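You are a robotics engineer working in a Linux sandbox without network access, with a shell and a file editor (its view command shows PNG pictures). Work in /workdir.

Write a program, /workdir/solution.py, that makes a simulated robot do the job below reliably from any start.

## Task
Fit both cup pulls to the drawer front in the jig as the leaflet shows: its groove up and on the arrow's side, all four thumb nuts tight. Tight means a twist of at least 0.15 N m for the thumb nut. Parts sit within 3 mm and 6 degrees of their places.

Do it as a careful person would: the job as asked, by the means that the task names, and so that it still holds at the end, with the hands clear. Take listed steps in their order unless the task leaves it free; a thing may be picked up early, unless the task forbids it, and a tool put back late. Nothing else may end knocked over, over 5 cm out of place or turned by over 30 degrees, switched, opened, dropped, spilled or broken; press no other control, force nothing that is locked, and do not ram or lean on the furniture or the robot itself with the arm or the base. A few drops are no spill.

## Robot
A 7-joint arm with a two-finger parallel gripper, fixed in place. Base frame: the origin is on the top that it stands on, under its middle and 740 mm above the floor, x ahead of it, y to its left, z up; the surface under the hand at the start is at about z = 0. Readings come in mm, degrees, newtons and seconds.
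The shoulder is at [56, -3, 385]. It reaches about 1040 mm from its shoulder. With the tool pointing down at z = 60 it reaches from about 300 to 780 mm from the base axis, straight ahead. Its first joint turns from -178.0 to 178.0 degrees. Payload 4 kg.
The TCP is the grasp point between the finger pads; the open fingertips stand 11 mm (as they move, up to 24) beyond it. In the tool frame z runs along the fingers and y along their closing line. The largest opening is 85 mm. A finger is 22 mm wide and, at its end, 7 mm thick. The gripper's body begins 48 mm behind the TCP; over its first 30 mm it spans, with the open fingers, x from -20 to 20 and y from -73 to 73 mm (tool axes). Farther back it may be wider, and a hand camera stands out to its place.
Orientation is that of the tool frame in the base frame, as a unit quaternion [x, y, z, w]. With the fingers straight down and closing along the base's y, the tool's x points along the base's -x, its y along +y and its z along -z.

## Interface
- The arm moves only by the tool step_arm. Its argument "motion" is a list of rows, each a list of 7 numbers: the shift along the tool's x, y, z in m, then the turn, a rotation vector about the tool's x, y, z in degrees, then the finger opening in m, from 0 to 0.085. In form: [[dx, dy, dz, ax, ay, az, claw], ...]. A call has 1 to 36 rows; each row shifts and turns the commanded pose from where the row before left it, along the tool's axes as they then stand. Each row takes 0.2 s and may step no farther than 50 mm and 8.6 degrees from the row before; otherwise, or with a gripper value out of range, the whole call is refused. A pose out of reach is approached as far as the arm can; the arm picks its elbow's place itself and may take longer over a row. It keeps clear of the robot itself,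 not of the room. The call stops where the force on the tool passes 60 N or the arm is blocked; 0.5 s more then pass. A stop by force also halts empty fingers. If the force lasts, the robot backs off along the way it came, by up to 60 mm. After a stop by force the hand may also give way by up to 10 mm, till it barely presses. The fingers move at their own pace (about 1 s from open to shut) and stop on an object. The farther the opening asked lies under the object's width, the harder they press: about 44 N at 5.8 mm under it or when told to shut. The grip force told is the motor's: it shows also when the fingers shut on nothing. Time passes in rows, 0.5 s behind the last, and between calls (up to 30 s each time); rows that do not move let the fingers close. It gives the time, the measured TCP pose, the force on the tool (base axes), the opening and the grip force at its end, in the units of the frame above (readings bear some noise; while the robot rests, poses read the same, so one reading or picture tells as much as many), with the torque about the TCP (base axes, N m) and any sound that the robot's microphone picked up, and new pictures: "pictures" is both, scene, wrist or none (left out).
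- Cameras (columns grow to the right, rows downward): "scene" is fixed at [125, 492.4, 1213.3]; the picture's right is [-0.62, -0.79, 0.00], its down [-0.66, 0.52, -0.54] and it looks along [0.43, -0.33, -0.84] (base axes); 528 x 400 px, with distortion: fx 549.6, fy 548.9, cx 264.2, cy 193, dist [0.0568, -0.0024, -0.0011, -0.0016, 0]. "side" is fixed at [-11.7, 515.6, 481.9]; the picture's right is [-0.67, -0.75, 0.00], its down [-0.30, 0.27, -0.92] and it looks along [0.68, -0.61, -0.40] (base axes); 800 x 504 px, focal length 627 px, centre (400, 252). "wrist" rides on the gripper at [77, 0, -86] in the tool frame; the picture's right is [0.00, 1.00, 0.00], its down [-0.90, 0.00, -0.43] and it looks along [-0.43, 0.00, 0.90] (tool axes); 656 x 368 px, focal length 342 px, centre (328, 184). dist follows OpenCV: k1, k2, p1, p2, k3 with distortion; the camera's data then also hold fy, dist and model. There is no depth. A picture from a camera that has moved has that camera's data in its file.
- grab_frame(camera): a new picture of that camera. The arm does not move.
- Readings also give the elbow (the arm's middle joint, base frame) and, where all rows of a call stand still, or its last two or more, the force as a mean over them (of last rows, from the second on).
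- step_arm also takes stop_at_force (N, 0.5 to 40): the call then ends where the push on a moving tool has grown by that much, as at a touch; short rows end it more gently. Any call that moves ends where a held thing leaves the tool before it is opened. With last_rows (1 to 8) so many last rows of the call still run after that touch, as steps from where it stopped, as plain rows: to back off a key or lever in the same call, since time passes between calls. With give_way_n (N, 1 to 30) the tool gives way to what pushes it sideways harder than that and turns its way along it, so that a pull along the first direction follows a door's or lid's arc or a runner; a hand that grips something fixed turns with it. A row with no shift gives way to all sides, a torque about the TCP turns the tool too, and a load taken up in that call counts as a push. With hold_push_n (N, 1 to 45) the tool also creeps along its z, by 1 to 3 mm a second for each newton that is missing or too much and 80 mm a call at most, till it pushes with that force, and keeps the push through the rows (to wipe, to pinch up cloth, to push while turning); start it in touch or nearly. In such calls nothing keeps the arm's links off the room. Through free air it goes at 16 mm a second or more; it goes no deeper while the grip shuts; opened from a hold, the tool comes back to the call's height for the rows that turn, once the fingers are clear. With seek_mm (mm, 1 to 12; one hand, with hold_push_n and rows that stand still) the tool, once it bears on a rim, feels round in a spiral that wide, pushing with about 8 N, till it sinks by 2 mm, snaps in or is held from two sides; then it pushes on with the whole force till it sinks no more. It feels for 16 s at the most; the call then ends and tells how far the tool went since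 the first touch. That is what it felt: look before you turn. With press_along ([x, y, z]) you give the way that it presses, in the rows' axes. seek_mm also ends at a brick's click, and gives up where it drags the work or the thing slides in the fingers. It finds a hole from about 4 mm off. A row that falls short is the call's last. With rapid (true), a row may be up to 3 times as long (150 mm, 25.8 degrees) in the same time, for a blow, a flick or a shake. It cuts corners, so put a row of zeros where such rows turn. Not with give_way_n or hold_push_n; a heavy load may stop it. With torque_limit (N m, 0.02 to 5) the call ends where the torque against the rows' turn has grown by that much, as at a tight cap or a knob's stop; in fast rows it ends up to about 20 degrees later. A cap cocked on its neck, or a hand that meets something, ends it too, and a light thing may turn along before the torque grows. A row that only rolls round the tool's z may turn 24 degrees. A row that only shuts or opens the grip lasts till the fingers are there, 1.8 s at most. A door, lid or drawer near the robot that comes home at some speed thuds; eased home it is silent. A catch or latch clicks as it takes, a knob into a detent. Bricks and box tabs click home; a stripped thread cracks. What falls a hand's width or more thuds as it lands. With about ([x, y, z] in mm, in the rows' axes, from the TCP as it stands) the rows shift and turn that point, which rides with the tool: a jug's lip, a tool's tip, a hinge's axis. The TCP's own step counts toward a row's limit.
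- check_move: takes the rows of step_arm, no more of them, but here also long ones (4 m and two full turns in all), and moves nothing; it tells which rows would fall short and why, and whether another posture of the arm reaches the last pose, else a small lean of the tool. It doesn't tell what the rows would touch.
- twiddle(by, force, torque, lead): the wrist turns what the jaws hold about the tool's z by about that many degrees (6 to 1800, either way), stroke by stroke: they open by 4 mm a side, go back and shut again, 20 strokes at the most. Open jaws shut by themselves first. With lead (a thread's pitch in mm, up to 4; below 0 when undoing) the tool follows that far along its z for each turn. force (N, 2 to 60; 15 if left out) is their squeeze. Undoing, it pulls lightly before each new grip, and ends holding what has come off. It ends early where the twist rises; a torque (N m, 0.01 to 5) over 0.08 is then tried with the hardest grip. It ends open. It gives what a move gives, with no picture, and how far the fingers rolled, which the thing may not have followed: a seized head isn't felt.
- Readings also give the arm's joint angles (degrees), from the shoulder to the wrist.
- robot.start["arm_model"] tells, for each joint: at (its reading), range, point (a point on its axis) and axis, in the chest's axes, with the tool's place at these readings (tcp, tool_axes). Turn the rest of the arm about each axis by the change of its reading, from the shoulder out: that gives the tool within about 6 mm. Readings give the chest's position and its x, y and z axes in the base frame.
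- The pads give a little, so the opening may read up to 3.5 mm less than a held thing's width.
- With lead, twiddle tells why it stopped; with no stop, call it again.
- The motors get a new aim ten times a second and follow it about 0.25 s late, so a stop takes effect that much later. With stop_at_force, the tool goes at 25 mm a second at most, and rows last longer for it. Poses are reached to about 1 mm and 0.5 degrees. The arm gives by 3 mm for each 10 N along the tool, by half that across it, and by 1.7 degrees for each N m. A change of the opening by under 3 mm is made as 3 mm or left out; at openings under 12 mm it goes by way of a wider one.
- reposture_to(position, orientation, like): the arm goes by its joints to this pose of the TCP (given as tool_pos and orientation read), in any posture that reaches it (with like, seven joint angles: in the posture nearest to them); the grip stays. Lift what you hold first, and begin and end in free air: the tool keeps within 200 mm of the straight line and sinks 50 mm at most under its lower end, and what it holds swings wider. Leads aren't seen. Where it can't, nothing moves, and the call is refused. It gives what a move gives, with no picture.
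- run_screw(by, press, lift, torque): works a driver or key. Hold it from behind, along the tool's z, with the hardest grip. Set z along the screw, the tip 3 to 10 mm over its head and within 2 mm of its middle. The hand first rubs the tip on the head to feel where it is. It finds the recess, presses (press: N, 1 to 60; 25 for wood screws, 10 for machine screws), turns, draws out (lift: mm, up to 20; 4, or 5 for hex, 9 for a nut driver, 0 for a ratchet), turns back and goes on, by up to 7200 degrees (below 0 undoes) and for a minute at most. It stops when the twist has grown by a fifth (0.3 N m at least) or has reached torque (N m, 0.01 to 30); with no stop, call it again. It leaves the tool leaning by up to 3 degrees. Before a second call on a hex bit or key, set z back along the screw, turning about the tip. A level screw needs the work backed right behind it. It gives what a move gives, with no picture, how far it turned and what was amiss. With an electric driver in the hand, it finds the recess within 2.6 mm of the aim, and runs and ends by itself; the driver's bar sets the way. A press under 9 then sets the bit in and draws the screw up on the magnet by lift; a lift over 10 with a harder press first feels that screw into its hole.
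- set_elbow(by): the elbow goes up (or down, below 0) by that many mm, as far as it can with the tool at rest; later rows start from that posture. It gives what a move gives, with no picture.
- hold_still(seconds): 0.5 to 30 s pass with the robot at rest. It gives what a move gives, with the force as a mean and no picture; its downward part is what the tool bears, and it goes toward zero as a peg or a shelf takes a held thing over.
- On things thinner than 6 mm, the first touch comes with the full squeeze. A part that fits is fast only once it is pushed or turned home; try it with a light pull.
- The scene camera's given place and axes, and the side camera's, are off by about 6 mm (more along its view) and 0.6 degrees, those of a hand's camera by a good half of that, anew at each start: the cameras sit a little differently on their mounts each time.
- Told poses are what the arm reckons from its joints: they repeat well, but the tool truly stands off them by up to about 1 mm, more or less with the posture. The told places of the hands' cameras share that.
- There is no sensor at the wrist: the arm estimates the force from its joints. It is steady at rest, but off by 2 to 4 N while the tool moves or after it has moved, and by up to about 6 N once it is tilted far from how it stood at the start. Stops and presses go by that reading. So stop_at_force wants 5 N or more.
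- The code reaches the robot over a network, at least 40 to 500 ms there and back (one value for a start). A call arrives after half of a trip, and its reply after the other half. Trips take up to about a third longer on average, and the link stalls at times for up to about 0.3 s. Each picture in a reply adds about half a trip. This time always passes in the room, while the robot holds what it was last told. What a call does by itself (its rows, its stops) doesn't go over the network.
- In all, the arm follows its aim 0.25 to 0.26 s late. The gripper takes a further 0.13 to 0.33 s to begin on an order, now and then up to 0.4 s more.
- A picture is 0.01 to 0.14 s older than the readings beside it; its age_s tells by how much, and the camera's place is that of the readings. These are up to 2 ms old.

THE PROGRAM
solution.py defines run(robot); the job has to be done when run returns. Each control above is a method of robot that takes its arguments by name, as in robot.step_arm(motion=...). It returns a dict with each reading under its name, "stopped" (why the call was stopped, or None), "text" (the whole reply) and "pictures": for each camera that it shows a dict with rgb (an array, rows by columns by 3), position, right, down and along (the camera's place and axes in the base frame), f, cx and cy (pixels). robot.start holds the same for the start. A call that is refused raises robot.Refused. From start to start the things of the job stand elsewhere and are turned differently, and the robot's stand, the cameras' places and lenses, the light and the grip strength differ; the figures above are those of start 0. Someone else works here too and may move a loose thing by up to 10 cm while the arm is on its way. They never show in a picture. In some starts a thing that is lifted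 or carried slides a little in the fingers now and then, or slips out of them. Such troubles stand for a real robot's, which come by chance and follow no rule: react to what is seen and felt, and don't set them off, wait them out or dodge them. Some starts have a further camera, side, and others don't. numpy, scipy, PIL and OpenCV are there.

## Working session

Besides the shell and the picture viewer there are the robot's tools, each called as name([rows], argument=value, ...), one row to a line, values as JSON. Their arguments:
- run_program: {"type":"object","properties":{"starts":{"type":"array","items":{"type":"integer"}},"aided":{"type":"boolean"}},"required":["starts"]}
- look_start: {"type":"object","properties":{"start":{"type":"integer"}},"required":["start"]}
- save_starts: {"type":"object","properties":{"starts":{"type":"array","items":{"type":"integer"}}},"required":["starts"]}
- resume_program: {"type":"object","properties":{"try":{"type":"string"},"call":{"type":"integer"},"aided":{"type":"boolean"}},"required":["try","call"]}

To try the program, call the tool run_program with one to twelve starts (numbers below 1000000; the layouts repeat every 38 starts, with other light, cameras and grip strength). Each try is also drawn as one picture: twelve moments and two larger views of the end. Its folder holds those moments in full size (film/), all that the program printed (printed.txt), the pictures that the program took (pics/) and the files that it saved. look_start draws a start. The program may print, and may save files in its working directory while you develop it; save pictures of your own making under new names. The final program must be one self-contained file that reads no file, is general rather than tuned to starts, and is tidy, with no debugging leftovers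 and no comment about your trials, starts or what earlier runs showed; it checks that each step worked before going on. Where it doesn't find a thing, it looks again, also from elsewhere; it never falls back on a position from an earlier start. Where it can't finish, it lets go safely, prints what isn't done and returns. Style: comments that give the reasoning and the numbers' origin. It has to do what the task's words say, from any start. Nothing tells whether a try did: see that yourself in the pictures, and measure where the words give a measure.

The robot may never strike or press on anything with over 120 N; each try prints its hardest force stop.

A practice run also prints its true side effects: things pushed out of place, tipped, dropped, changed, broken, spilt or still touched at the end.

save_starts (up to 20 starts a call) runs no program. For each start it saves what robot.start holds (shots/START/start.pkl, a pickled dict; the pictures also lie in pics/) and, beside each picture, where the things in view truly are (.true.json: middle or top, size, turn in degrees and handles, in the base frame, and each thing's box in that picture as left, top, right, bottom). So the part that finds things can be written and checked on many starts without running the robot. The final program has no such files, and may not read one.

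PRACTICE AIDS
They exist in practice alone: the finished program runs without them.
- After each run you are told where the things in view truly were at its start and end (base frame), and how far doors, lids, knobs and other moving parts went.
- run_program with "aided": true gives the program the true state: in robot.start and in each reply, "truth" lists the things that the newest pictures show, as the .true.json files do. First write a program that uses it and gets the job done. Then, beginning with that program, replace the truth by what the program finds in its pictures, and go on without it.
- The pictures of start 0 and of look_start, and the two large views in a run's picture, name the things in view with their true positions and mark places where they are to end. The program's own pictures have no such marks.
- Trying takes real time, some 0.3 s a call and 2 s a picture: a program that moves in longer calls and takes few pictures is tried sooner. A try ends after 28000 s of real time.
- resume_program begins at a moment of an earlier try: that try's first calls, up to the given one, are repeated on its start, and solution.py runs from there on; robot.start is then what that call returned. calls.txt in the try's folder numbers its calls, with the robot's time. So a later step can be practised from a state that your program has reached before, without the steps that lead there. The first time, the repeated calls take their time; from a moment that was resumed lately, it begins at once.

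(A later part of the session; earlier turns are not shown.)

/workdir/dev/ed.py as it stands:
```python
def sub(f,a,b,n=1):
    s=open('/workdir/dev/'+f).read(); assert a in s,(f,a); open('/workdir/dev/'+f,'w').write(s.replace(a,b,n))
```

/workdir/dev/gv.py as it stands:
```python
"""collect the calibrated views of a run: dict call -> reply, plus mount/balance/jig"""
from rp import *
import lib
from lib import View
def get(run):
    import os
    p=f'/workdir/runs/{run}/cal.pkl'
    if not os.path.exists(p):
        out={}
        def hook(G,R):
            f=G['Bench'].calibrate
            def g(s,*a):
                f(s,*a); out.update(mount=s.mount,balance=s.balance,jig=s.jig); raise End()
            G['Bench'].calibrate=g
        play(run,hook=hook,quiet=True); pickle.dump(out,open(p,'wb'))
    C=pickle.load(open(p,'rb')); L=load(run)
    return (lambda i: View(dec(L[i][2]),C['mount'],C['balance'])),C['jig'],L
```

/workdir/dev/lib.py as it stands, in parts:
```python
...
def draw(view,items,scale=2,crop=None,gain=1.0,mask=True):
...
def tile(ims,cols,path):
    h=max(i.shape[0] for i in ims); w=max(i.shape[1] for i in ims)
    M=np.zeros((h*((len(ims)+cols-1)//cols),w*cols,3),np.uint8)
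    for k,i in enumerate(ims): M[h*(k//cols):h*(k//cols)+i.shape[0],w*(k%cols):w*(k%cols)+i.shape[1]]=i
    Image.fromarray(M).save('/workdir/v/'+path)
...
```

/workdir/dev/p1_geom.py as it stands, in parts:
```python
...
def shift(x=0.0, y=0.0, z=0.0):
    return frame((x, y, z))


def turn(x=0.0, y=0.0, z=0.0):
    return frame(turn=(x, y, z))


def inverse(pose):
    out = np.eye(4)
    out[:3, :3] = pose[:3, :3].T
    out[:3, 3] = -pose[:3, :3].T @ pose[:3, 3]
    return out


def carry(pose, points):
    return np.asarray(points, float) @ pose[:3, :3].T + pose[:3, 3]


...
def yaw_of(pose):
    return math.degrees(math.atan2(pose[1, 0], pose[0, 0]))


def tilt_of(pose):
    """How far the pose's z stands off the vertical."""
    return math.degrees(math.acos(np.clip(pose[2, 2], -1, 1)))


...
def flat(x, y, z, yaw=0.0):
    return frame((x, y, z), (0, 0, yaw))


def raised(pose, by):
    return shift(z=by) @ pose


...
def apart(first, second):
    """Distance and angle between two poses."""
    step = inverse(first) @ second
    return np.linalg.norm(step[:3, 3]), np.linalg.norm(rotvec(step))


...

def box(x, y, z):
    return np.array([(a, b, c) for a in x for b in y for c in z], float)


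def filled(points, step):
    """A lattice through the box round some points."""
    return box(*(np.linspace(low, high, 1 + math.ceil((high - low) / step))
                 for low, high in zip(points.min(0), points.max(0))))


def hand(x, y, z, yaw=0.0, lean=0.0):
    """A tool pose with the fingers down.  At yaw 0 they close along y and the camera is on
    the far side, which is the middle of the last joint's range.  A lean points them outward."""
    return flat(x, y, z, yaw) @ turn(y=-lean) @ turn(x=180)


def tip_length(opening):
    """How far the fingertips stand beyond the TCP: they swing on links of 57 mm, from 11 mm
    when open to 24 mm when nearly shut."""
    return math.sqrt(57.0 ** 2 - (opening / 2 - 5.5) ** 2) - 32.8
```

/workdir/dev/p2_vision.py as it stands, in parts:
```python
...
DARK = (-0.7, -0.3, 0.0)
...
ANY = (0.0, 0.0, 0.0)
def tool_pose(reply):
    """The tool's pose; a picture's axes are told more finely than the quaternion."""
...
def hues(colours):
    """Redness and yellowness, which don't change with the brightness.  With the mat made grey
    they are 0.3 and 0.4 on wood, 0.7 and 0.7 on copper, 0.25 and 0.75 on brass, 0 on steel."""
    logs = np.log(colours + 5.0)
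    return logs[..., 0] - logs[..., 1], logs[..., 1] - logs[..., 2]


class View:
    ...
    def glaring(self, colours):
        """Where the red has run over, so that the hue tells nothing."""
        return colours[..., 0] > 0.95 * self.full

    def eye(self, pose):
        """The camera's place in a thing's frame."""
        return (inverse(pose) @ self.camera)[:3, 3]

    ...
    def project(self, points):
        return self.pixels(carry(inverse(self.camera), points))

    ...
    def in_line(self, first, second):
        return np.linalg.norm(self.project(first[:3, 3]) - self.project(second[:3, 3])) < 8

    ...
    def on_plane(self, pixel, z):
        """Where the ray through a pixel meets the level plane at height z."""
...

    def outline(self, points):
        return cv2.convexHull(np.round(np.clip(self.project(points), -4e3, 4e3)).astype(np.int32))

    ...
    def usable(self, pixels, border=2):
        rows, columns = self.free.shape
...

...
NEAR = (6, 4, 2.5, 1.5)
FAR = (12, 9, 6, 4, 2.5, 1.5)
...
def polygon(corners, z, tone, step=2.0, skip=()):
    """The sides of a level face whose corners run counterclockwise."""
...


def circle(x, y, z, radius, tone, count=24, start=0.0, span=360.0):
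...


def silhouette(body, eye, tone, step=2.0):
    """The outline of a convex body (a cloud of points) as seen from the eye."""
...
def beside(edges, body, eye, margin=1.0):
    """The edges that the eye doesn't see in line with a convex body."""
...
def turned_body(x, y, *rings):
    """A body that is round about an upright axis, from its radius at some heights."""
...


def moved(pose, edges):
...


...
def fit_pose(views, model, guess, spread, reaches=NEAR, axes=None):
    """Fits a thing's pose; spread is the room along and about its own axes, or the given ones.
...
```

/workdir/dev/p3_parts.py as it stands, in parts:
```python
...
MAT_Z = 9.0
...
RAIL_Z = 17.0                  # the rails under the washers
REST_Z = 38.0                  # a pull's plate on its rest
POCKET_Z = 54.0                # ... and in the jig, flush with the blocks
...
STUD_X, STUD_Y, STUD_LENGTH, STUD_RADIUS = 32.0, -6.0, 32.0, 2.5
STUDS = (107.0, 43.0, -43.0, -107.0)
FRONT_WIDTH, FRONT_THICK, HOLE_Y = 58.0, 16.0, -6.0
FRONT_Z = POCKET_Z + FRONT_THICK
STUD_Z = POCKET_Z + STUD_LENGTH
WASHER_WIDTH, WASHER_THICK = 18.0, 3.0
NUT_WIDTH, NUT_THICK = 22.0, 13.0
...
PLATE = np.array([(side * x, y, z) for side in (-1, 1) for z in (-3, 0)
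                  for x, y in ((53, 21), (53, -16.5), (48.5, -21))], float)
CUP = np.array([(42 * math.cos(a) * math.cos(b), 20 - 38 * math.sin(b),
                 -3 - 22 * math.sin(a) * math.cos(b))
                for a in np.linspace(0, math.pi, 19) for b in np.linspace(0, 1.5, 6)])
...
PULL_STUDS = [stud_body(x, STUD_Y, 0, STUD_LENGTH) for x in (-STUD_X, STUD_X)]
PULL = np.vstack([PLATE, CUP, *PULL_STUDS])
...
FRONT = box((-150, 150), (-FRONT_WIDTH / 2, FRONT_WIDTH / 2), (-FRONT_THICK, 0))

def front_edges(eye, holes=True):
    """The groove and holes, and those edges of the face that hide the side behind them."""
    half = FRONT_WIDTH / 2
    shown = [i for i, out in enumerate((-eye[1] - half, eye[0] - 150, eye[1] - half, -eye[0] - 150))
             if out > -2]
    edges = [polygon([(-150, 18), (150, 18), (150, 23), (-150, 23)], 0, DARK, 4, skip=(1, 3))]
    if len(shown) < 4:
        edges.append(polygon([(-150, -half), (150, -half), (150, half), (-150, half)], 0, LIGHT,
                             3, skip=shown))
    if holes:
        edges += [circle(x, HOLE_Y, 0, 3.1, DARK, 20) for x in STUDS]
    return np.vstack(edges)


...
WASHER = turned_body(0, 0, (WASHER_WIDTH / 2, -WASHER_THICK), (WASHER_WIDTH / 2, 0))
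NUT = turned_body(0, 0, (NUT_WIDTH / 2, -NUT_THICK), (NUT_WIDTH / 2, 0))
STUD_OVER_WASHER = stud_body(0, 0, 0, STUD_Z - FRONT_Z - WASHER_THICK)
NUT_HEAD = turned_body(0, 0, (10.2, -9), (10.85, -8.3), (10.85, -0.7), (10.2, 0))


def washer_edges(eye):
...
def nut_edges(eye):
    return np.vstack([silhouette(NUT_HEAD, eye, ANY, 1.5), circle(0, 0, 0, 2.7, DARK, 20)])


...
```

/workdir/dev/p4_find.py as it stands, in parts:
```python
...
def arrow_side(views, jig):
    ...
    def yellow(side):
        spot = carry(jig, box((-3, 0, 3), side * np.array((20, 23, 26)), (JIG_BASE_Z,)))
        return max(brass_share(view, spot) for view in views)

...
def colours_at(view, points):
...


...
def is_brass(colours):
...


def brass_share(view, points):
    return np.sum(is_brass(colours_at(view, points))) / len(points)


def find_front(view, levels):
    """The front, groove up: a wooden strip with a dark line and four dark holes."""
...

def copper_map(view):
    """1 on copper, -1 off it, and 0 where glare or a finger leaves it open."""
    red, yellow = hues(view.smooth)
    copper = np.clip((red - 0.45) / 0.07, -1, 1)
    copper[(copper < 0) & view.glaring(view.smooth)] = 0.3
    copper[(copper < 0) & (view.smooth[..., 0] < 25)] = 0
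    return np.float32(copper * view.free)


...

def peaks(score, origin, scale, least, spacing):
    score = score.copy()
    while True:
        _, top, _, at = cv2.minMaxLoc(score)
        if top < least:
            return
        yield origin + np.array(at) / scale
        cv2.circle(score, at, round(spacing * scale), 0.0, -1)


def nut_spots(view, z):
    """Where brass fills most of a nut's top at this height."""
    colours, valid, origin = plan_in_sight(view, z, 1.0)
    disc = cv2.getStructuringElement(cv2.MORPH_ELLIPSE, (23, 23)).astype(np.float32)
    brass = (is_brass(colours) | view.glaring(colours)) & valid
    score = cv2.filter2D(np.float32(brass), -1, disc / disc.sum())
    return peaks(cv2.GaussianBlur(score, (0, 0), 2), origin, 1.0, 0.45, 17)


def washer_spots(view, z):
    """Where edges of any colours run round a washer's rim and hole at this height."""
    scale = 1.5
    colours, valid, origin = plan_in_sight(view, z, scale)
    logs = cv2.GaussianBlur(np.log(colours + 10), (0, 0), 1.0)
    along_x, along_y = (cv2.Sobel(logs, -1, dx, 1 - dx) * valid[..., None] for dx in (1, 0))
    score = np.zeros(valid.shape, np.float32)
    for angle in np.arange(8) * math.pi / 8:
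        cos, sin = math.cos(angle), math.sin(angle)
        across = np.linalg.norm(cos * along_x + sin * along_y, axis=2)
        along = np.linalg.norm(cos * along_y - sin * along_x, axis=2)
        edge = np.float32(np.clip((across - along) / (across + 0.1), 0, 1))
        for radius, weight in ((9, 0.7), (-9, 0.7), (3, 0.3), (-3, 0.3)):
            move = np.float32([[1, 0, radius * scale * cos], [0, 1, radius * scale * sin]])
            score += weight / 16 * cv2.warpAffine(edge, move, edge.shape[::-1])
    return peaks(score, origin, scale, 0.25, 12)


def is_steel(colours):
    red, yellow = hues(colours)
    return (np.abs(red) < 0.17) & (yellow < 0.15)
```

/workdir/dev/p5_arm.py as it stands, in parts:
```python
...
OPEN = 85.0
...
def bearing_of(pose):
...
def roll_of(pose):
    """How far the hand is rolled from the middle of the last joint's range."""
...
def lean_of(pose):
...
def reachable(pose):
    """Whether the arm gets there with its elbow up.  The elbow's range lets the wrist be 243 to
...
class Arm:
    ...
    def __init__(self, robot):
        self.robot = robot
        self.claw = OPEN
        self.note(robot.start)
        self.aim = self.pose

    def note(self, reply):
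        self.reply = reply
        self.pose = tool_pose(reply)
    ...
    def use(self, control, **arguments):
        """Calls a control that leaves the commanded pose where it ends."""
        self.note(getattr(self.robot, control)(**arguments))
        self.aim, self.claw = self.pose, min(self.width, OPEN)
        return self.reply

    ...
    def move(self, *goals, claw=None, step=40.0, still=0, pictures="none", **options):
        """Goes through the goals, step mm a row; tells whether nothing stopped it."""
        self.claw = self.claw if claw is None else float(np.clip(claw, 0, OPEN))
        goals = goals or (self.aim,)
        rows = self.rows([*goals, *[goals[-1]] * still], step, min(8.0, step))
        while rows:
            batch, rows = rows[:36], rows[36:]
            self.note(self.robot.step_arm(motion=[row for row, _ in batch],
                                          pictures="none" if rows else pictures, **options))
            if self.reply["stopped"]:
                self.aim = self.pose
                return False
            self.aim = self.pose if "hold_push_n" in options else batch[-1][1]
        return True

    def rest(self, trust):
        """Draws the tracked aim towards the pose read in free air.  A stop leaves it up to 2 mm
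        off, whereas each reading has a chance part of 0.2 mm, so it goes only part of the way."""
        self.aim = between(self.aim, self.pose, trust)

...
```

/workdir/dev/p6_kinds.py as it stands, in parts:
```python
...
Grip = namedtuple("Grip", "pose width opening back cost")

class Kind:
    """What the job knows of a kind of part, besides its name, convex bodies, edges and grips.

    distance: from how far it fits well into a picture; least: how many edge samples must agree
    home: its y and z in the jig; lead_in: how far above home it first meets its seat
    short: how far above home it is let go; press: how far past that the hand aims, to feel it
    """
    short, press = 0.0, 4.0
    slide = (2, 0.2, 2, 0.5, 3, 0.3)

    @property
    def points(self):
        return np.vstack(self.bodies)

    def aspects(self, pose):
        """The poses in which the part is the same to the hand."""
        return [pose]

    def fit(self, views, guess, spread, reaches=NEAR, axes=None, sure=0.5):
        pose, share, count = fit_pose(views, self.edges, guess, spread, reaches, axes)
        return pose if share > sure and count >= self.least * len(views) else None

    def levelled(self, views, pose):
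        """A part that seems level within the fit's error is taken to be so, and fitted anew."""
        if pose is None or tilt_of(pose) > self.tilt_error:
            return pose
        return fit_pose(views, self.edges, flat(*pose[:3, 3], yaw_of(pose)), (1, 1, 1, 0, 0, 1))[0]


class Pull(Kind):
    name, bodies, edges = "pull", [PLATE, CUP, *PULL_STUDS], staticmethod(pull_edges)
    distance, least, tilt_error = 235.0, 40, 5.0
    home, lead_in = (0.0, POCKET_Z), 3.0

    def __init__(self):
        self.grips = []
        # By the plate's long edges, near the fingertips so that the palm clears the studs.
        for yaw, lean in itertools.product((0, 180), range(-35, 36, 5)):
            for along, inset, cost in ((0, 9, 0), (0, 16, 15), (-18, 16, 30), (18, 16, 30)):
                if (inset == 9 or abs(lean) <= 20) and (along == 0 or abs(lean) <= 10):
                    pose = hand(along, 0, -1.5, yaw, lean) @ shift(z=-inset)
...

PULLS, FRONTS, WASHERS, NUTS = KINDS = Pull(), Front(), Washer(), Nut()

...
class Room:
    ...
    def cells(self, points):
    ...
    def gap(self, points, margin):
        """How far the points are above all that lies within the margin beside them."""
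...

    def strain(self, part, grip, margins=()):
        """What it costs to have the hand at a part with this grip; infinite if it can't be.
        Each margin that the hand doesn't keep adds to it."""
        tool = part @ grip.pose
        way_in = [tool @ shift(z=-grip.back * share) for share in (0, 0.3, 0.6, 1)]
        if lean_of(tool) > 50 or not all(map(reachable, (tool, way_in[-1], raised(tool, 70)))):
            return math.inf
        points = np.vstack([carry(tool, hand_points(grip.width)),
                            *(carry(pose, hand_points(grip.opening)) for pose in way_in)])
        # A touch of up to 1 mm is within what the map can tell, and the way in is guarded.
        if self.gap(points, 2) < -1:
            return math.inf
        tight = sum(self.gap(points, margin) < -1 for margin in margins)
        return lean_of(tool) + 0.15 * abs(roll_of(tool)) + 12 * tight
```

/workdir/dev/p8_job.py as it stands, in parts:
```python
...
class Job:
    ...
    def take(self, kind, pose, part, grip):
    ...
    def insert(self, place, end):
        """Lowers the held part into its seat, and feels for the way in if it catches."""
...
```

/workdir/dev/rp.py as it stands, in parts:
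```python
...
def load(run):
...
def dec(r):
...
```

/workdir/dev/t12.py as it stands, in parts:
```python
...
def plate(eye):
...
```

```bash
cd /workdir/dev; python - <<'EOF'
from rp import *
import lib
L=load('018_start31')
for i in list(range(17,33))+[53,54,55,58,60,62,64,66,67,68]:
    n,k,r=L[i]; p=lib.tool_pose(dec(r)); print(i,n[:6],len(k.get('motion',[])),np.array(r['tool_pos']),'lean %.0f roll %.0f'%(lib.lean_of(p),lib.roll_of(p)),np.array(r['joint angles']),[a[:12] for a in r if 'reach' in a])
import collections
print(collections.Counter(k for s in (2,31,10) for n,kw,r in load('018_start%d'%s) for k in r))
print(L[0][2]['arm_model'])
EOF
```

```text
17 step_a 8 [856.7  44.8 148.2] lean 20 roll 3 [  9.   69.3  19.1  39.5 -20.3  53.2   4.7] []
18 step_a 8 [867.8  -6.3  73.7] lean 38 roll -12 [ -9.9  70.5 -10.3  62.7 -25.4  13.   44.7] []
19 step_a 9 [888.8  -0.5  45.9] lean 39 roll -12 [ -8.6  75.7  -9.4  55.3 -25.3  14.8  43.7] []
20 step_a 2 [888.6  -0.7  45.9] lean 39 roll -12 [ -8.6  75.7  -9.4  55.4 -25.3  14.8  43.7] []
21 step_a 3 [888.9  -0.8  58.6] lean 39 roll -12 [ -8.4  74.3  -8.8  55.9 -25.2  15.6  43. ] []
22 step_a 3 [888.8  -0.4 119.5] lean 39 roll -12 [ -6.7  68.   -4.5  57.7 -28.4  20.4  42.1] []
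23 step_a 16 [724.5 -42.6 104.5] lean 10 roll -94 [-13.   68.1 -13.2  48.6   2.3  64.9  97. ] []
24 step_a 3 [723.8 -43.   84.1] lean 15 roll -94 [-15.8  71.3 -15.7  46.8   0.3  65.2 100.2] []
25 step_a 3 [723.9 -44.   84.6] lean 15 roll -94 [-15.8  71.2 -15.7  46.8   0.3  65.3 100.3] []
26 step_a 3 [724.1 -43.5  84.5] lean 15 roll -94 [-15.6  71.5 -15.5  46.    0.4  66.1 100. ] []
27 step_a 3 [723.4 -42.9  84.4] lean 15 roll -94 [-15.6  71.5 -15.6  46.2   0.4  66.  100. ] []
28 step_a 6 [723.9 -43.3  79.5] lean 15 roll -94 [-15.6  72.1 -15.6  45.8   0.4  65.9 100.1] []
29 step_a 2 [723.8 -43.2  79.6] lean 15 roll -94 [-15.6  72.  -15.6  45.8   0.4  65.9 100.1] []
30 step_a 5 [724.  -52.5 113.5] lean 15 roll -94 [-16.3  69.5 -15.8  45.    0.4  69.3 100.1] []
31 step_a 1 [723.4 -52.4 128.9] lean 15 roll -95 [-16.3  68.3 -15.9  44.8   0.3  70.7  99.8] []
32 step_a 36 [722.9 -61.  141.4] lean 14 roll 172 [-19.4  88.1 -99.4  25.3  85.6 101.9 175.3] ['out of reach']
53 step_a 14 [ 868.  -122.8  158.3] lean 20 roll -2 [-9.1 73.3  0.8 27.  -2.4 59.9  3.9] []
54 step_a 8 [876.3 -43.  156.4] lean 20 roll 3 [-2.3 73.4  2.4 27.  -1.6 59.8 -3. ] []
55 step_a 7 [890.7 -90.7  79.9] lean 30 roll -6 [-8.9 74.4 -3.4 44.6 -2.  31.  10.6] []
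58 step_a 3 [910.7 -90.5  55.5] lean 30 roll -6 [-8.4 80.9 -3.2 33.2 -2.2 36.4 10.4] []
60 step_a 19 [570.5 -40.4  87.3] lean 30 roll -5 [-12.1  48.4  -7.3 123.4  -2.6 -21.2  11.6] []
62 step_a 6 [571.8 -40.3  62. ] lean 32 roll -4 [-12.2  53.2  -7.4 123.9  -2.1 -28.3  11.2] []
64 step_a 2 [569.9 -40.7  59.6] lean 31 roll -5 [-12.3  53.4  -7.1 123.8  -1.1 -27.7  11.1] []
66 step_a 1 [549.2 -40.9 113.2] lean 31 roll -5 [-13.3  44.1  -7.8 128.6  -1.1 -23.2  10.6] []
67 step_a 8 [571.4 -78.4 182.5] lean 0 roll -4 [-7.3 41.7  2.6 89.3 -2.3 49.   6.1] []
68 step_a 6 [576.5   1.1 182.3] lean 0 roll 5 [ 1.8 41.7  2.9 89.5 -2.6 48.9 -2.5] []
Counter({'stopped': 1282, 'text': 1282, 'time': 1282, 'tool_pos': 1282, 'orientation': 1282, 'contact_force': 1282, 'torque': 1282, 'grip_width': 1282, 'gripper_force': 1282, 'joint angles': 1282, 'elbow': 1282, 'chest position': 1282, 'chest axes': 1282, 'truth': 1282, 'pictures': 1282, "joints allow a turn about the tool's z of": 1208, 'mean force': 674, 'out of reach, approached as far as the arm can': 40, 'fingers rolled': 39, 'strokes': 39, 'stopped in row 8': 21, 'stopped in row 9': 6, 'the tool went since the first touch': 6, 'stopped in row 3': 6, 'stopped in row 6': 4, 'arm_model': 3, 'stopped in row 5': 3, 'stopped in row 11': 2, 'stopped in row 21': 1, 'stopped in row 19': 1, 'stopped in row 7': 1, 'stopped in row 4': 1, 'stopped in row 20': 1})
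{'at': [-29.83, 43.88, -63.62, 86.59, 40.11, 74.69, 141.63], 'range': [[-175.0, 175.0], [-126.0, 126.0], [-175.0, 175.0], [2.0, 145.0], [-175.0, 175.0], [-117.0, 117.0], [-175.0, 175.0]], 'point': [[60.0, 0.0, -128.3], [57.3, -4.7, 0.0], [180.7, -82.7, 151.7], [305.0, -150.7, 307.3], [460.8, -22.0, 256.1], [541.0, 41.4, 228.1], [540.9, 41.4, 60.6]], 'axis': [[0.0, 0.0, 1.0], [0.4974, 0.8675, 0.0], [-0.6013, 0.3447, -0.7208], [-0.3392, 0.7066, 0.621], [-0.7579, -0.5963, 0.2645], [-0.6184, 0.7858, -0.0005], [0.0001, 0.0007, 1.0]], 'slides': [False, False, False, False, False, False, False], 'tcp': [540.9, 41.3, -81.4], 'tool_axes': [[-1.0, 0.003, 0.0001], [0.003, 1.0, -0.0007], [-0.0001, -0.0007, -1.0]]}
```

```bash
cd /workdir/dev; cat > a7.py <<'EOF'
import gv,lib
from lib import *
V,jig,L=gv.get('018_start10')
ims=[]
print([t for t in L[430][2]['truth'] if 'nut' in t['name'] and t['centre'][2]<30])
seen=[]
for i in range(422,520):
    if not L[i][2].get('pictures'): continue
    v=V(i); p=np.array([431,-57,19.]); u,w=v.project(p); d=np.linalg.norm(v.camera[:3,3]-p)
    if v.usable(np.array([u,w]),40) and d<300 and all(np.linalg.norm(v.camera[:3,3]-s)>20 for s in seen):
        seen.append(v.camera[:3,3]); ims.append(draw(v,[],4,(int(u)-37,int(w)-37,int(u)+37,int(w)+37),1.3)); print(i,v.camera[:3,3],d)
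for i in (237,238,239):
    v=V(i); p=np.array([382,-17,16.]); u,w=v.project(p); ims.append(draw(v,[],4,(int(u)-37,int(w)-37,int(u)+37,int(w)+37),1.3))
tile(ims[-8:],4,'a.png')
EOF
python a7.py
```

```text
[{'name': 'thumb nut', 'centre': [431.0, -57.0, 19.0], 'size': [22.0, 22.0, 13.0], 'yaw': -163.0, 'tilt': 48, 'foot_top_z': [5.0, 33.0]}]
425 [ 521.9  -128.73  217.68] 229.96194590036356
428 [590.24 -84.27 264.49] 293.88208940086315
430 [ 483.47 -105.26  198.37] 193.01566588539674
439 [500.74  50.65 265.08] 277.504886613929Traceback (most recent call last):
  File "/workdir/dev/a7.py", line 8, in <module>
    if not L[i][2].get('pictures'): continue
           ~^^^
IndexError: list index out of range
```

View /workdir/v/a.png

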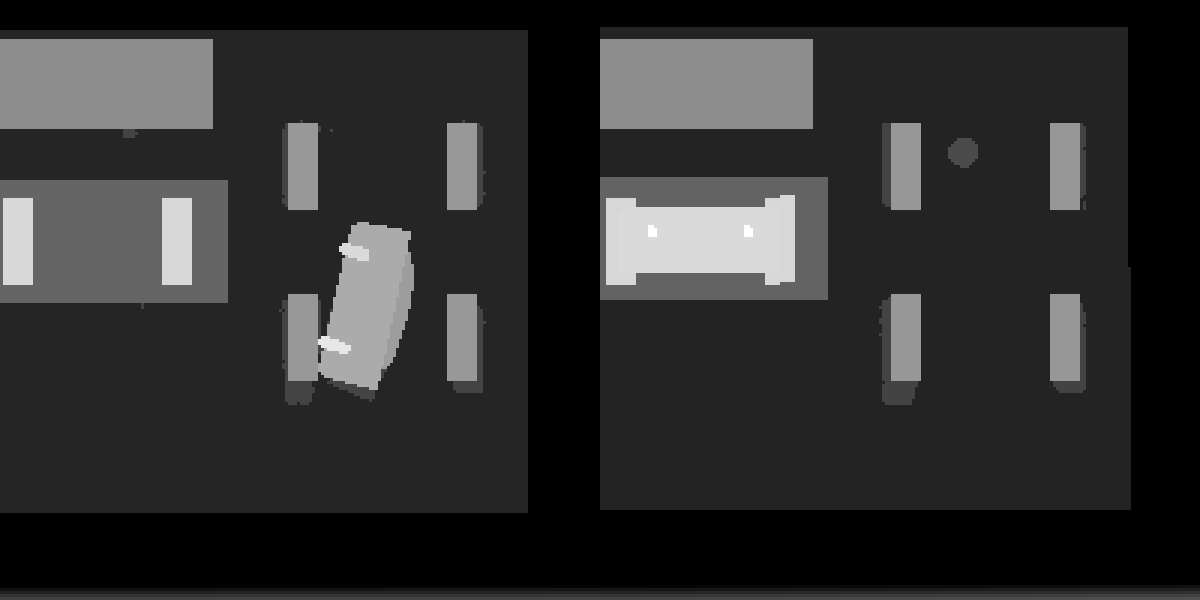

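```bash
cd /workdir/dev; sed -i 's/range(422,520)/range(422,len(L))/' a7.py; python a7.py | tail -5
```

```text
[{'name': 'thumb nut', 'centre': [431.0, -57.0, 19.0], 'size': [22.0, 22.0, 13.0], 'yaw': -163.0, 'tilt': 48, 'foot_top_z': [5.0, 33.0]}]
425 [ 521.9  -128.73  217.68] 229.96194590036356
428 [590.24 -84.27 264.49] 293.88208940086315
430 [ 483.47 -105.26  198.37] 193.01566588539674
439 [500.74  50.65 265.08] 277.504886613929
```

View /workdir/v/a.png

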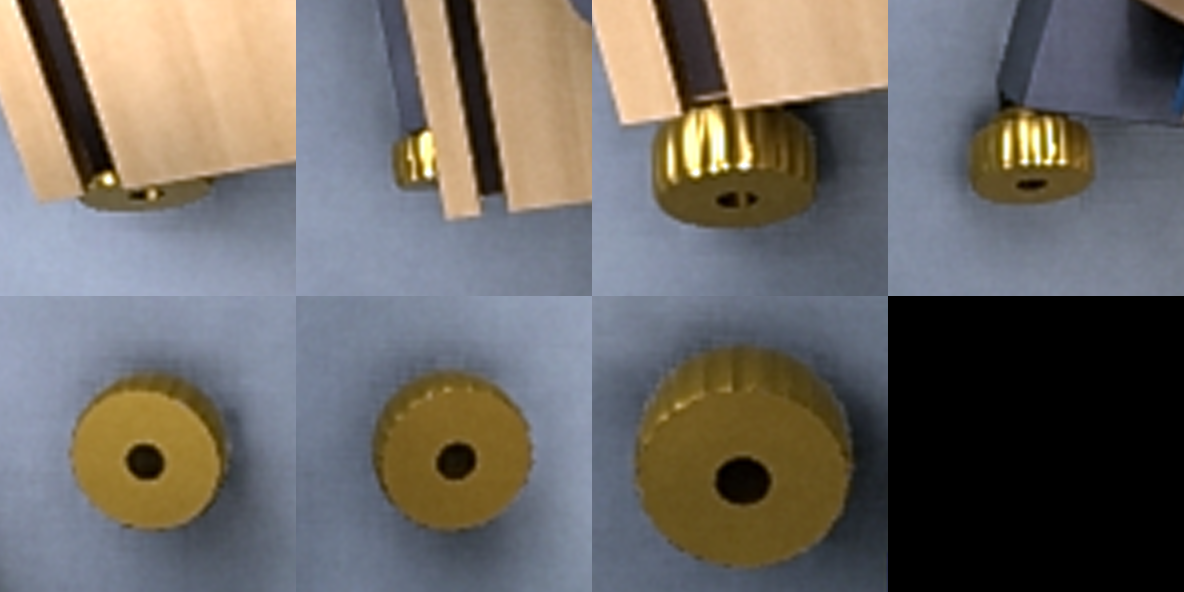

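```bash
cd /workdir/dev; mkdir -p old; cp p[0-9]*_*.py old/; python - <<'EOF'
from ed import sub
# ---- parts
sub('p3_parts.py','''NUT = turned_body(0, 0, (NUT_WIDTH / 2, -NUT_THICK), (NUT_WIDTH / 2, 0))
''','')
sub('p3_parts.py','''(10.85, -0.7), (10.2, 0))
''','''(10.85, -0.7), (10.2, 0))
NUT_COLLAR = turned_body(0, 0, (6.0, -NUT_THICK), (6.0, -9))
''')
sub('p3_parts.py','''    return np.vstack([silhouette(NUT_HEAD, eye, ANY, 1.5), circle(0, 0, 0, 2.7, DARK, 20)])
''','''    """The outline of head and collar, and the bore in the face that is turned to the eye."""
    edges = [beside(silhouette(body, eye, ANY, 1.5), other, eye, 0.3)
             for body, other in itertools.permutations((NUT_HEAD, NUT_COLLAR))]
    for face in (np.eye(4), shift(z=-NUT_THICK) @ turn(x=180)):
        if carry(inverse(face), eye)[2] > 0.3 * np.linalg.norm(eye):
            edges.append(moved(face, circle(0, 0, 0, 2.7, DARK, 20)))
    return np.vstack(edges)
''')
sub('p3_parts.py','def front_edges(eye, holes=True):','def front_edges(eye):')
sub('p3_parts.py','''    edges = [polygon([(-150, 18), (150, 18), (150, 23), (-150, 23)], 0, DARK, 4, skip=(1, 3))]
''','''    edges = [polygon([(-150, 18), (150, 18), (150, 23), (-150, 23)], 0, DARK, 4, skip=(1, 3)),
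             *(circle(x, HOLE_Y, 0, 3.1, DARK, 20) for x in STUDS)]
''')
sub('p3_parts.py','''    if holes:
        edges += [circle(x, HOLE_Y, 0, 3.1, DARK, 20) for x in STUDS]
''','')
# ---- finders
s=open('p4_find.py').read()
a=s.index('def copper_map(view):'); b=s.index('def peaks(')
s=s[:a]+'''def colour_map(view, colour):
    """1 on a colour, -1 off it, and 0 where glare, shadow or a finger leaves it open."""
    votes = np.where(colour(view.smooth), 1.0, -1.0)
    votes[(votes < 0) & view.glaring(view.smooth)] = 0.3
    votes[(votes < 0) & (view.smooth[..., 0] < 25)] = 0
    return np.float32(votes * view.free)


def cover(view, votes, bodies, pose, slide=0):
    """How many pixels of its colour, less those of other colours, a part at this pose would
    cover, and by how many pixels it was slid for that."""
    hulls = [view.outline(carry(pose, body)) for body in bodies]
    left, top, width, height = cv2.boundingRect(np.vstack(hulls))
    stencil = np.zeros((height, width), np.float32)
    for hull in hulls:
        cv2.fillConvexPoly(stencil, hull - (left, top), 1.0)
    window = cv2.warpAffine(votes, np.float32([[1, 0, slide - left], [0, 1, slide - top]]),
                            (width + 2 * slide, height + 2 * slide))
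    _, score, _, at = cv2.minMaxLoc(cv2.matchTemplate(window, stencil, cv2.TM_CCORR))
    return score, np.array(at) - slide


def find_by_colour(view, kind, stances, spread):
    """The parts of a kind that has a colour of its own.  Its outline in each stance is slid over
    each patch of that colour, and the best are fitted to the edges, which tell them apart."""
    votes, parts = colour_map(view, kind.colour), []
    left = votes > 0.5
    length = np.ptp(kind.points[:, 0]) * view.focal / (view.camera[2, 3] - stances[0][2, 3])
    for _ in range(7):
        _, deepest, _, seed = cv2.minMaxLoc(cv2.distanceTransform(np.uint8(left), cv2.DIST_L2, 5))
        if deepest < 2 + 0.045 * length:
            break
        guesses = []
        for pose in map(np.copy, stances):
            pose[:3, 3] = view.on_plane(seed, pose[2, 3])
            score, slid = cover(view, votes, kind.bodies[:2], pose, round(0.4 * length) + 4)
            pose[:3, 3] = view.on_plane(seed + slid, pose[2, 3])
            guesses.append((score, pose))
        guesses.sort(key=lambda guess: -guess[0])
        pose = kind.fit([view], [pose for _, pose in guesses[:14]], spread, FAR[1:], sure=0.55)
        taken = np.zeros(left.shape, np.uint8)
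        cv2.circle(taken, seed, round(0.25 * length) + 3, 1, -1)
        if pose is not None:
            parts.append(pose)
            cv2.fillConvexPoly(taken, view.outline(carry(pose, np.vstack(kind.bodies[:2]))), 1)
            votes[taken > 0] = -1
        left &= taken == 0
    return parts


'''+s[b:]
a=s.index('def nut_spots('); b=s.index('def washer_spots(')
s=s[:a]+s[b:]
a=s.index('\n\ndef is_steel(')
s=s[:a]
s=s.replace('''def brass_share(view, points):
    return np.sum(is_brass(colours_at(view, points))) / len(points)
''','''def is_copper(colours):
    return hues(colours)[0] > 0.47


def is_steel(colours):
    red, yellow = hues(colours)
    return (np.abs(red) < 0.17) & (yellow < 0.15)
''').replace('max(brass_share(view, spot) for view in views)','max(is_brass(colours_at(view, spot)).sum() for view in views) / len(spot)')
open('p4_find.py','w').write(s)
# ---- arm
sub('p5_arm.py','''            if self.reply["stopped"]:
                self.aim = self.pose
                return False
            self.aim = self.pose if "hold_push_n" in options else batch[-1][1]
''','''            self.aim = self.pose if "hold_push_n" in options else batch[-1][1]
            # A pose out of reach is approached without a stop.
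            if self.reply["stopped"] or max(apart(self.aim, self.pose)) > 6:
                self.aim = self.pose
                return False
''')
sub('p5_arm.py','''    def rest(self, trust):''','''    def straighten(self, goal):
        """Goes by its joints to a pose, with its elbow up and its last joint in mid range."""
        self.use("reposture_to", position=goal[:3, 3].tolist(),
                 orientation=Rotation.from_matrix(goal[:3, :3]).as_quat().tolist(),
                 like=[bearing_of(goal), 20, 0, 100, 0, 35, -roll_of(goal)])

    def rest(self, trust):''')
sub('p5_arm.py','''        self.aim, self.claw = self.pose, min(self.width, OPEN)
''','''        self.aim = self.pose
        if control == "twiddle":
            self.claw = min(self.width, OPEN)
''')
sub('p1_geom.py','''def box(x, y, z):''','''def resting(pose, points, floor):
    """The pose at the height at which a body stands on a floor."""
    return raised(pose, floor - carry(pose, points)[:, 2].min())


def box(x, y, z):''')
sub('p2_vision.py','''    def outline(self, points):''','''    def along_sight(self, pose, rise):
        """A pose that much higher which lies at the same place in the picture."""
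        sight = self.camera[:3, 3] - pose[:3, 3]
        return shift(*sight * rise / sight[2]) @ pose

    def outline(self, points):''')

s=open('p6_kinds.py').read()
a=s.index('class Kind:'); b=s.index('PULLS, FRONTS, WASHERS, NUTS =')
s=s[:a]+'''class Kind:
    """What the job knows of a kind of part, besides its name, convex bodies, edges and grips.

    distance: from how far it fits well into a picture; least: how many edge samples must agree
    tilt_error: how far a fit may err in tilt
    slide: how far it may shift along and turn about the tool's axes between the flat pads
    home: its y and z in the jig; lead_in: how far above home it first meets its seat
    short: how far above home it is let go; press: how far past that the hand aims, to feel it
    entered: how far above its aim it may stay and still be let go
    play: how far it may be seen off home along, across, upward, in tilt and in yaw
    drops: rolls about its x at which it may be let go on the mat, each with the roll it keeps
    """
    short, press = 0.0, 4.0
    slide = (2, 0.2, 2, 0.5, 3, 0.3)
    drops = [(0, 0)]

    @property
    def points(self):
        return np.vstack(self.bodies)

    def aspects(self, pose):
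        """The poses in which the part is the same to the hand."""
        return [pose]

    def has_colour(self, view, pose):
        """Whether seven tenths of what is seen within its outline have its colour."""
        votes = colour_map(view, self.colour)
        net, total = (cover(view, v, self.bodies[:2], pose)[0] for v in (votes, np.abs(votes)))
        return net > 0.4 * total

    def fit(self, views, guesses, spread, reaches=NEAR, axes=None, sure=0.5):
        """The pose that agrees best with the pictures, or None if none does well enough."""
        fits = [fit_pose(views, self.edges, guess, spread, reaches, axes) for guess in guesses]
        for pose, share, count in sorted(fits, key=lambda found: -found[1] * found[2]):
            if (share > sure and count >= self.least * len(views)
                    and all(self.has_colour(view, pose) for view in views)):
                return pose
        return None

    def levelled(self, views, pose):
        """A part that seems level within the fit's error is taken to be so, and fitted anew."""
        if tilt_of(pose) > self.tilt_error:
            return pose
        return fit_pose(views, self.edges, flat(*pose[:3, 3], yaw_of(pose)), (1, 1, 1, 0, 0, 1))[0]


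class Pull(Kind):
    name, bodies = "pull", [PLATE, CUP, *PULL_STUDS]
    edges, colour = map(staticmethod, (pull_edges, is_copper))
    distance, least, tilt_error = 235.0, 40, 2.0
    home, lead_in, entered = (0.0, POCKET_Z), 3.0, 1.8
    # Its pocket leaves it 1 mm along and 0.5 mm across; on the rim it would tilt by 1.6 degrees.
    play = (2.0, 1.3, 1.8, 1.5, 1.2)
    # Loose it lies on its dome, on its back and studs, on its lip, or on its studs.
    rolls = (25, 48, 113, -90, -126)
    drops = [(25, 25), (48, 48), (0, 25), (-25, 25), (113, 113), (-90, -90)]

    def __init__(self):
        self.grips = []
        # By the plate's long edges, near the fingertips so that the palm clears the studs.
        for yaw, lean in itertools.product((0, 180), range(-35, 36, 5)):
            for along, inset, cost in ((0, 9, 0), (0, 16, 15), (-18, 16, 30), (18, 16, 30)):
                if (inset == 9 or abs(lean) <= 20) and (along == 0 or abs(lean) <= 10):
                    pose = hand(along, 0, -1.5, yaw, lean) @ shift(z=-inset)
                    self.grips.append(Grip(pose, 42, 56, 40, cost))
        # By both studs from outside, with the fingers' lowest corner a little over the plate.
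        for yaw, lean, aside, over in itertools.product((-90, 90), range(-90, 91, 10), (0, -5, 5),
                                                        (3, 11)):
            sin, cos = abs(math.sin(math.radians(lean))), math.cos(math.radians(lean))
            height = over + (11 + abs(aside)) * sin + 12 * cos
            if height < STUD_LENGTH:
                pose = hand(0, STUD_Y, height, yaw, lean) @ shift(aside, 0, -4)
                self.grips.append(Grip(pose, 69, 81, 35, 37 + over + 2 * abs(aside)))

    def find(self, view, level):
        stances = [shift(z=level + REST_Z), shift(z=level + POCKET_Z),
                   *(resting(turn(x=roll), PULL, level + MAT_Z) for roll in self.rolls)]
        stances = [turn(z=yaw) @ pose for pose in stances for yaw in range(0, 360, 10)]
        return find_by_colour(view, self, stances, (4, 4, 4, 10, 5, 5))


class Front(Kind):
    name, bodies, edges = "drawer front", [FRONT], staticmethod(front_edges)
    distance, least, tilt_error = 330.0, 50, 1.5
    home, lead_in, entered = (STUD_Y - HOLE_Y, FRONT_Z), STUD_LENGTH, 3.0
    play = (3.0, 3.0, 2.5, 2.5, 1.5)
    # Across its width, with the fingertips 1 mm short of its painted face.
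    grips = [Grip(hand(along, 0, 4, yaw, lean), FRONT_WIDTH, 74, 30, abs(along))
             for along in (0, -20, 20) for yaw in (0, 180) for lean in (0, -12, 12, -24, 24)]

    def has_colour(self, view, pose):
        """The table and the jig are wood as well; its groove and holes are proof enough."""
        return True

    def find(self, view, level):
        return find_front(view, (level + 30, level + 75))


class Disc(Kind):
    """A round part.  It is taken across its rim: the hand leans off its axis, the fingertips
    reach to a depth past the rim's middle, and the pads may stand aside of it."""
    distance, least, tilt_error = 190.0, 20, 6.0
    slide = (0.3, 0.1, 2, 0.2, 2, 0.2)

    def __init__(self):
        self.width, self.grips = round(np.ptp(self.points[:, 0])), []
        for lean, flip, aside, (rank, depth) in itertools.product(
                self.leans, (0, 180), (0, -4, 4, -7, 7), enumerate(self.depths)):
            pose = (hand(0, 0, -self.rim / 2, 90, lean) @ turn(z=flip)
                    @ shift(aside, 0, depth - tip_length(self.width)))
            self.grips.append(Grip(pose, self.width, self.width + 9, depth + self.rim / 2 + 12,
                                   15 * rank + 5 * abs(aside) + min(lean, 30)))

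    def aspects(self, pose):
        """All round its axis, from where its x is level."""
        level = -math.degrees(math.atan2(pose[2, 0], pose[2, 1])) if tilt_of(pose) else 0.0
        return [pose @ turn(z=level + yaw) for yaw in range(0, 360, 15)]


class Washer(Disc):
    name, bodies, edges = "washer", [WASHER], staticmethod(washer_edges)
    rim, depths, leans = WASHER_THICK, (4.0, 2.7, 1.4, 0.0), (0, 10, 20, 30)
    home, lead_in, entered = (STUD_Y, FRONT_Z + WASHER_THICK), STUD_Z - FRONT_Z, 8.0
    # The fingertips reach below it, so it falls the last bit, guided by the stud.
    short, press = 4.5, 0.0
    # Beside its stud it would be 11 mm off.
    play = (7.0, 7.0, 3.5, 10.0, 360.0)

    def has_colour(self, view, pose):
        colours = colours_at(view, carry(pose, circle(0, 0, 0, 6.0, ANY)[:, :3]))
        return np.sum(is_steel(colours) | view.glaring(colours)) > 0.7 * len(colours)

    def find(self, view, level):
        """In deep shadow half of the samples agree by chance, so more than that must."""
        found = []
        for z in level + WASHER_THICK + np.array((RAIL_Z, MAT_Z - 4, FRONT_Z)):
            for spot in washer_spots(view, z):
                pose = self.fit([view], [flat(*spot, z)], (3, 3, 6, 0, 0, 0), NEAR[1:], sure=0.62)
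                if pose is not None and not any(view.in_line(pose, other) for other in found):
                    found.append(pose)
        return found


class Nut(Disc):
    name, bodies = "thumb nut", [NUT_HEAD, NUT_COLLAR]
    edges, colour = map(staticmethod, (nut_edges, is_brass))
    rim, depths, leans = 9.0, (5.5, 2.5, 0.5), (0, 10, 20, *range(30, 181, 15))
    home, lead_in = (STUD_Y, FRONT_Z + WASHER_THICK + NUT_THICK), STUD_Z - FRONT_Z - WASHER_THICK
    # Its bore takes 7.5 mm of the stud before the thread begins.  Once 3 mm down it stays
    # there, for it might lift all with it.
    short, entered = lead_in - 7.5, 4.5
    play = (9.0, 9.0, 9.5, 10.0, 360.0)
    # It rights itself from up to 30 degrees, and keeps on its side from 72 to 116.
    drops = [(0, 0), (20, 0), (90, 90), (105, 90)]

    def find(self, view, level):
        tilts = [turn(), turn(x=180), *(turn(z=yaw) @ turn(x=roll) for roll in (45, 90, 135)
                                        for yaw in range(0, 360, 30))]
        stances = [resting(pose, self.points, level + floor)
                   for floor in (MAT_Z, FRONT_Z + WASHER_THICK) for pose in tilts]
        return find_by_colour(view, self, stances, (3, 3, 4, 12, 12, 0))


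'''+s[b:]
s=s.replace('''    def strain(self, part, grip, margins=()):''','''    def hidden(self, pose, eye):
        """The share of a ring of 9 mm round a spot that the eye can't see."""
        ring = circle(*pose[:3, 3], 9, ANY, 8)[:, :3]
        sights = ring + np.linspace(0.04, 0.5, 40)[:, None, None] * (eye - ring)
        columns, rows = np.moveaxis(self.cells(sights), -1, 0)
        return np.mean((sights[..., 2] < self.height[rows, columns]).any(0))

    def strain(self, part, grip, margins=()):''')
s=s.replace('''        way_in = [tool @ shift(z=-grip.back * share) for share in (0, 0.3, 0.6, 1)]
        if lean_of(tool) > 50 or not all(map(reachable, (tool, way_in[-1], raised(tool, 70)))):
            return math.inf
''','''        if lean_of(tool) > 50 or not reachable(tool):
            return math.inf
        way_in = [tool @ shift(z=-grip.back * share) for share in (0, 0.3, 0.6, 1)]
        if not reachable(way_in[-1]) or not reachable(raised(tool, 70)):
            return math.inf
''')
s+='''
    def spare_poses(self, kind):
        """Poses on the free strip of the mat in which a part may be let go, each with the pose
        that it then takes."""
        floor, points = self.jig[2, 3] + MAT_Z, filled(kind.points, 8) * (1, 1, 0)
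        for x, yaw in itertools.product((-110, 0, 110), range(0, 360, 45)):
            spot = self.jig @ flat(x, 112, MAT_Z, yaw)
            if self.gap(carry(spot, points), 20) > -5:
                for let_go, lying in kind.drops:
                    yield (resting(spot @ turn(x=let_go), kind.points, floor + 3),
                           resting(spot @ turn(x=lying), kind.points, floor))

    def best_end(self, grip, ends):
        """Of poses that each have a cost, the cheapest to be at with a grip, and its full cost."""
        return min(((cost + self.strain(end, grip), end) for cost, end in ends),
                   key=lambda way: way[0], default=(math.inf, None))

    def best_way(self, kind, pose, ends):
        """The least strained way to take a part and bring it to one of the ends: the part's
        aspect, the grip and the end."""
        takes = [(grip.cost + lean, part, grip) for part in kind.aspects(pose)
                 for grip in kind.grips if (lean := lean_of(part @ grip.pose)) <= 50]
        least, way, onward = math.inf, None, {}
        for floor, part, grip in sorted(takes, key=lambda take: take[0]):
            if floor >= least:
                break
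            cost = grip.cost + self.strain(part, grip, (4, 8))
            if cost < least:
                if id(grip) not in onward:
                    onward[id(grip)] = self.best_end(grip, ends)
                rest, end = onward[id(grip)]
                if cost + rest < least:
                    least, way = cost + rest, (part, grip, end)
        return way

    def plan(self, kind, pose, home):
        """The first move of the shortest way home, and whether it is the last.  A part that
        lies askew or in a corner is laid on the mat in better stances, to be taken anew."""
        ends = [(0, end) for end in kind.aspects(home)]
        for regrips in range(3):
            if regrips:
                onward = [(grip.cost + self.best_end(grip, ends)[0], grip) for grip in kind.grips]
                onward = [(cost, grip) for cost, grip in onward if cost < math.inf]
                ends = [(min((cost + self.strain(lying, grip) for cost, grip in onward),
                             default=math.inf) + apart(let_go, lying)[1], let_go)
                        for let_go, lying in self.spare_poses(kind)]
                ends = [(cost, end) for cost, end in ends if cost < math.inf]
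            if way := self.best_way(kind, pose, ends):
                return *way, not regrips
        return None
'''
open('p6_kinds.py','w').write(s)
EOF
python - <<'EOF'
import sys; sys.path.insert(0,'/workdir/dev')
from lib import *
# which way does a disc grip lean? the hand should come from the side that is up after turn(x=+roll)
g=[g for g in NUTS.grips if g.cost==30][::2]
for k in g[:40]:
    print(k.pose[:3,2].round(2),k.pose[:3,1].round(2),round(lean_of(turn(x=90)@k.pose)),end=' | ')
p=turn(z=20)@turn(x=48)@turn(z=33); print(NUTS.aspects(p)[0][:3,0])
EOF
```

```text
[ 0. -0. -1.] [ 1. -0.  0.] 90 | [ 0.    0.17 -0.98] [ 1. -0.  0.] 100 | [ 0.    0.17 -0.98] [-1.  0. -0.] 100 | [ 0.    0.5  -0.87] [ 1. -0.  0.] 120 | [ 0.    0.71 -0.71] [ 1. -0.  0.] 135 | [ 0.    0.87 -0.5 ] [ 1. -0.  0.] 150 | [ 0.    0.97 -0.26] [ 1. -0.  0.] 165 | [ 0.  1. -0.] [ 1. -0.  0.] 180 | [0.   0.97 0.26] [ 1. -0. -0.] 165 | [0.   0.87 0.5 ] [ 1. -0. -0.] 150 | [0.   0.71 0.71] [ 1. -0. -0.] 135 | [0.   0.5  0.87] [ 1. -0. -0.] 120 | [0.   0.26 0.97] [ 1. -0. -0.] 105 | [0. 0. 1.] [ 1. -0. -0.] 90 | [0.94 0.34 0.  ]
```

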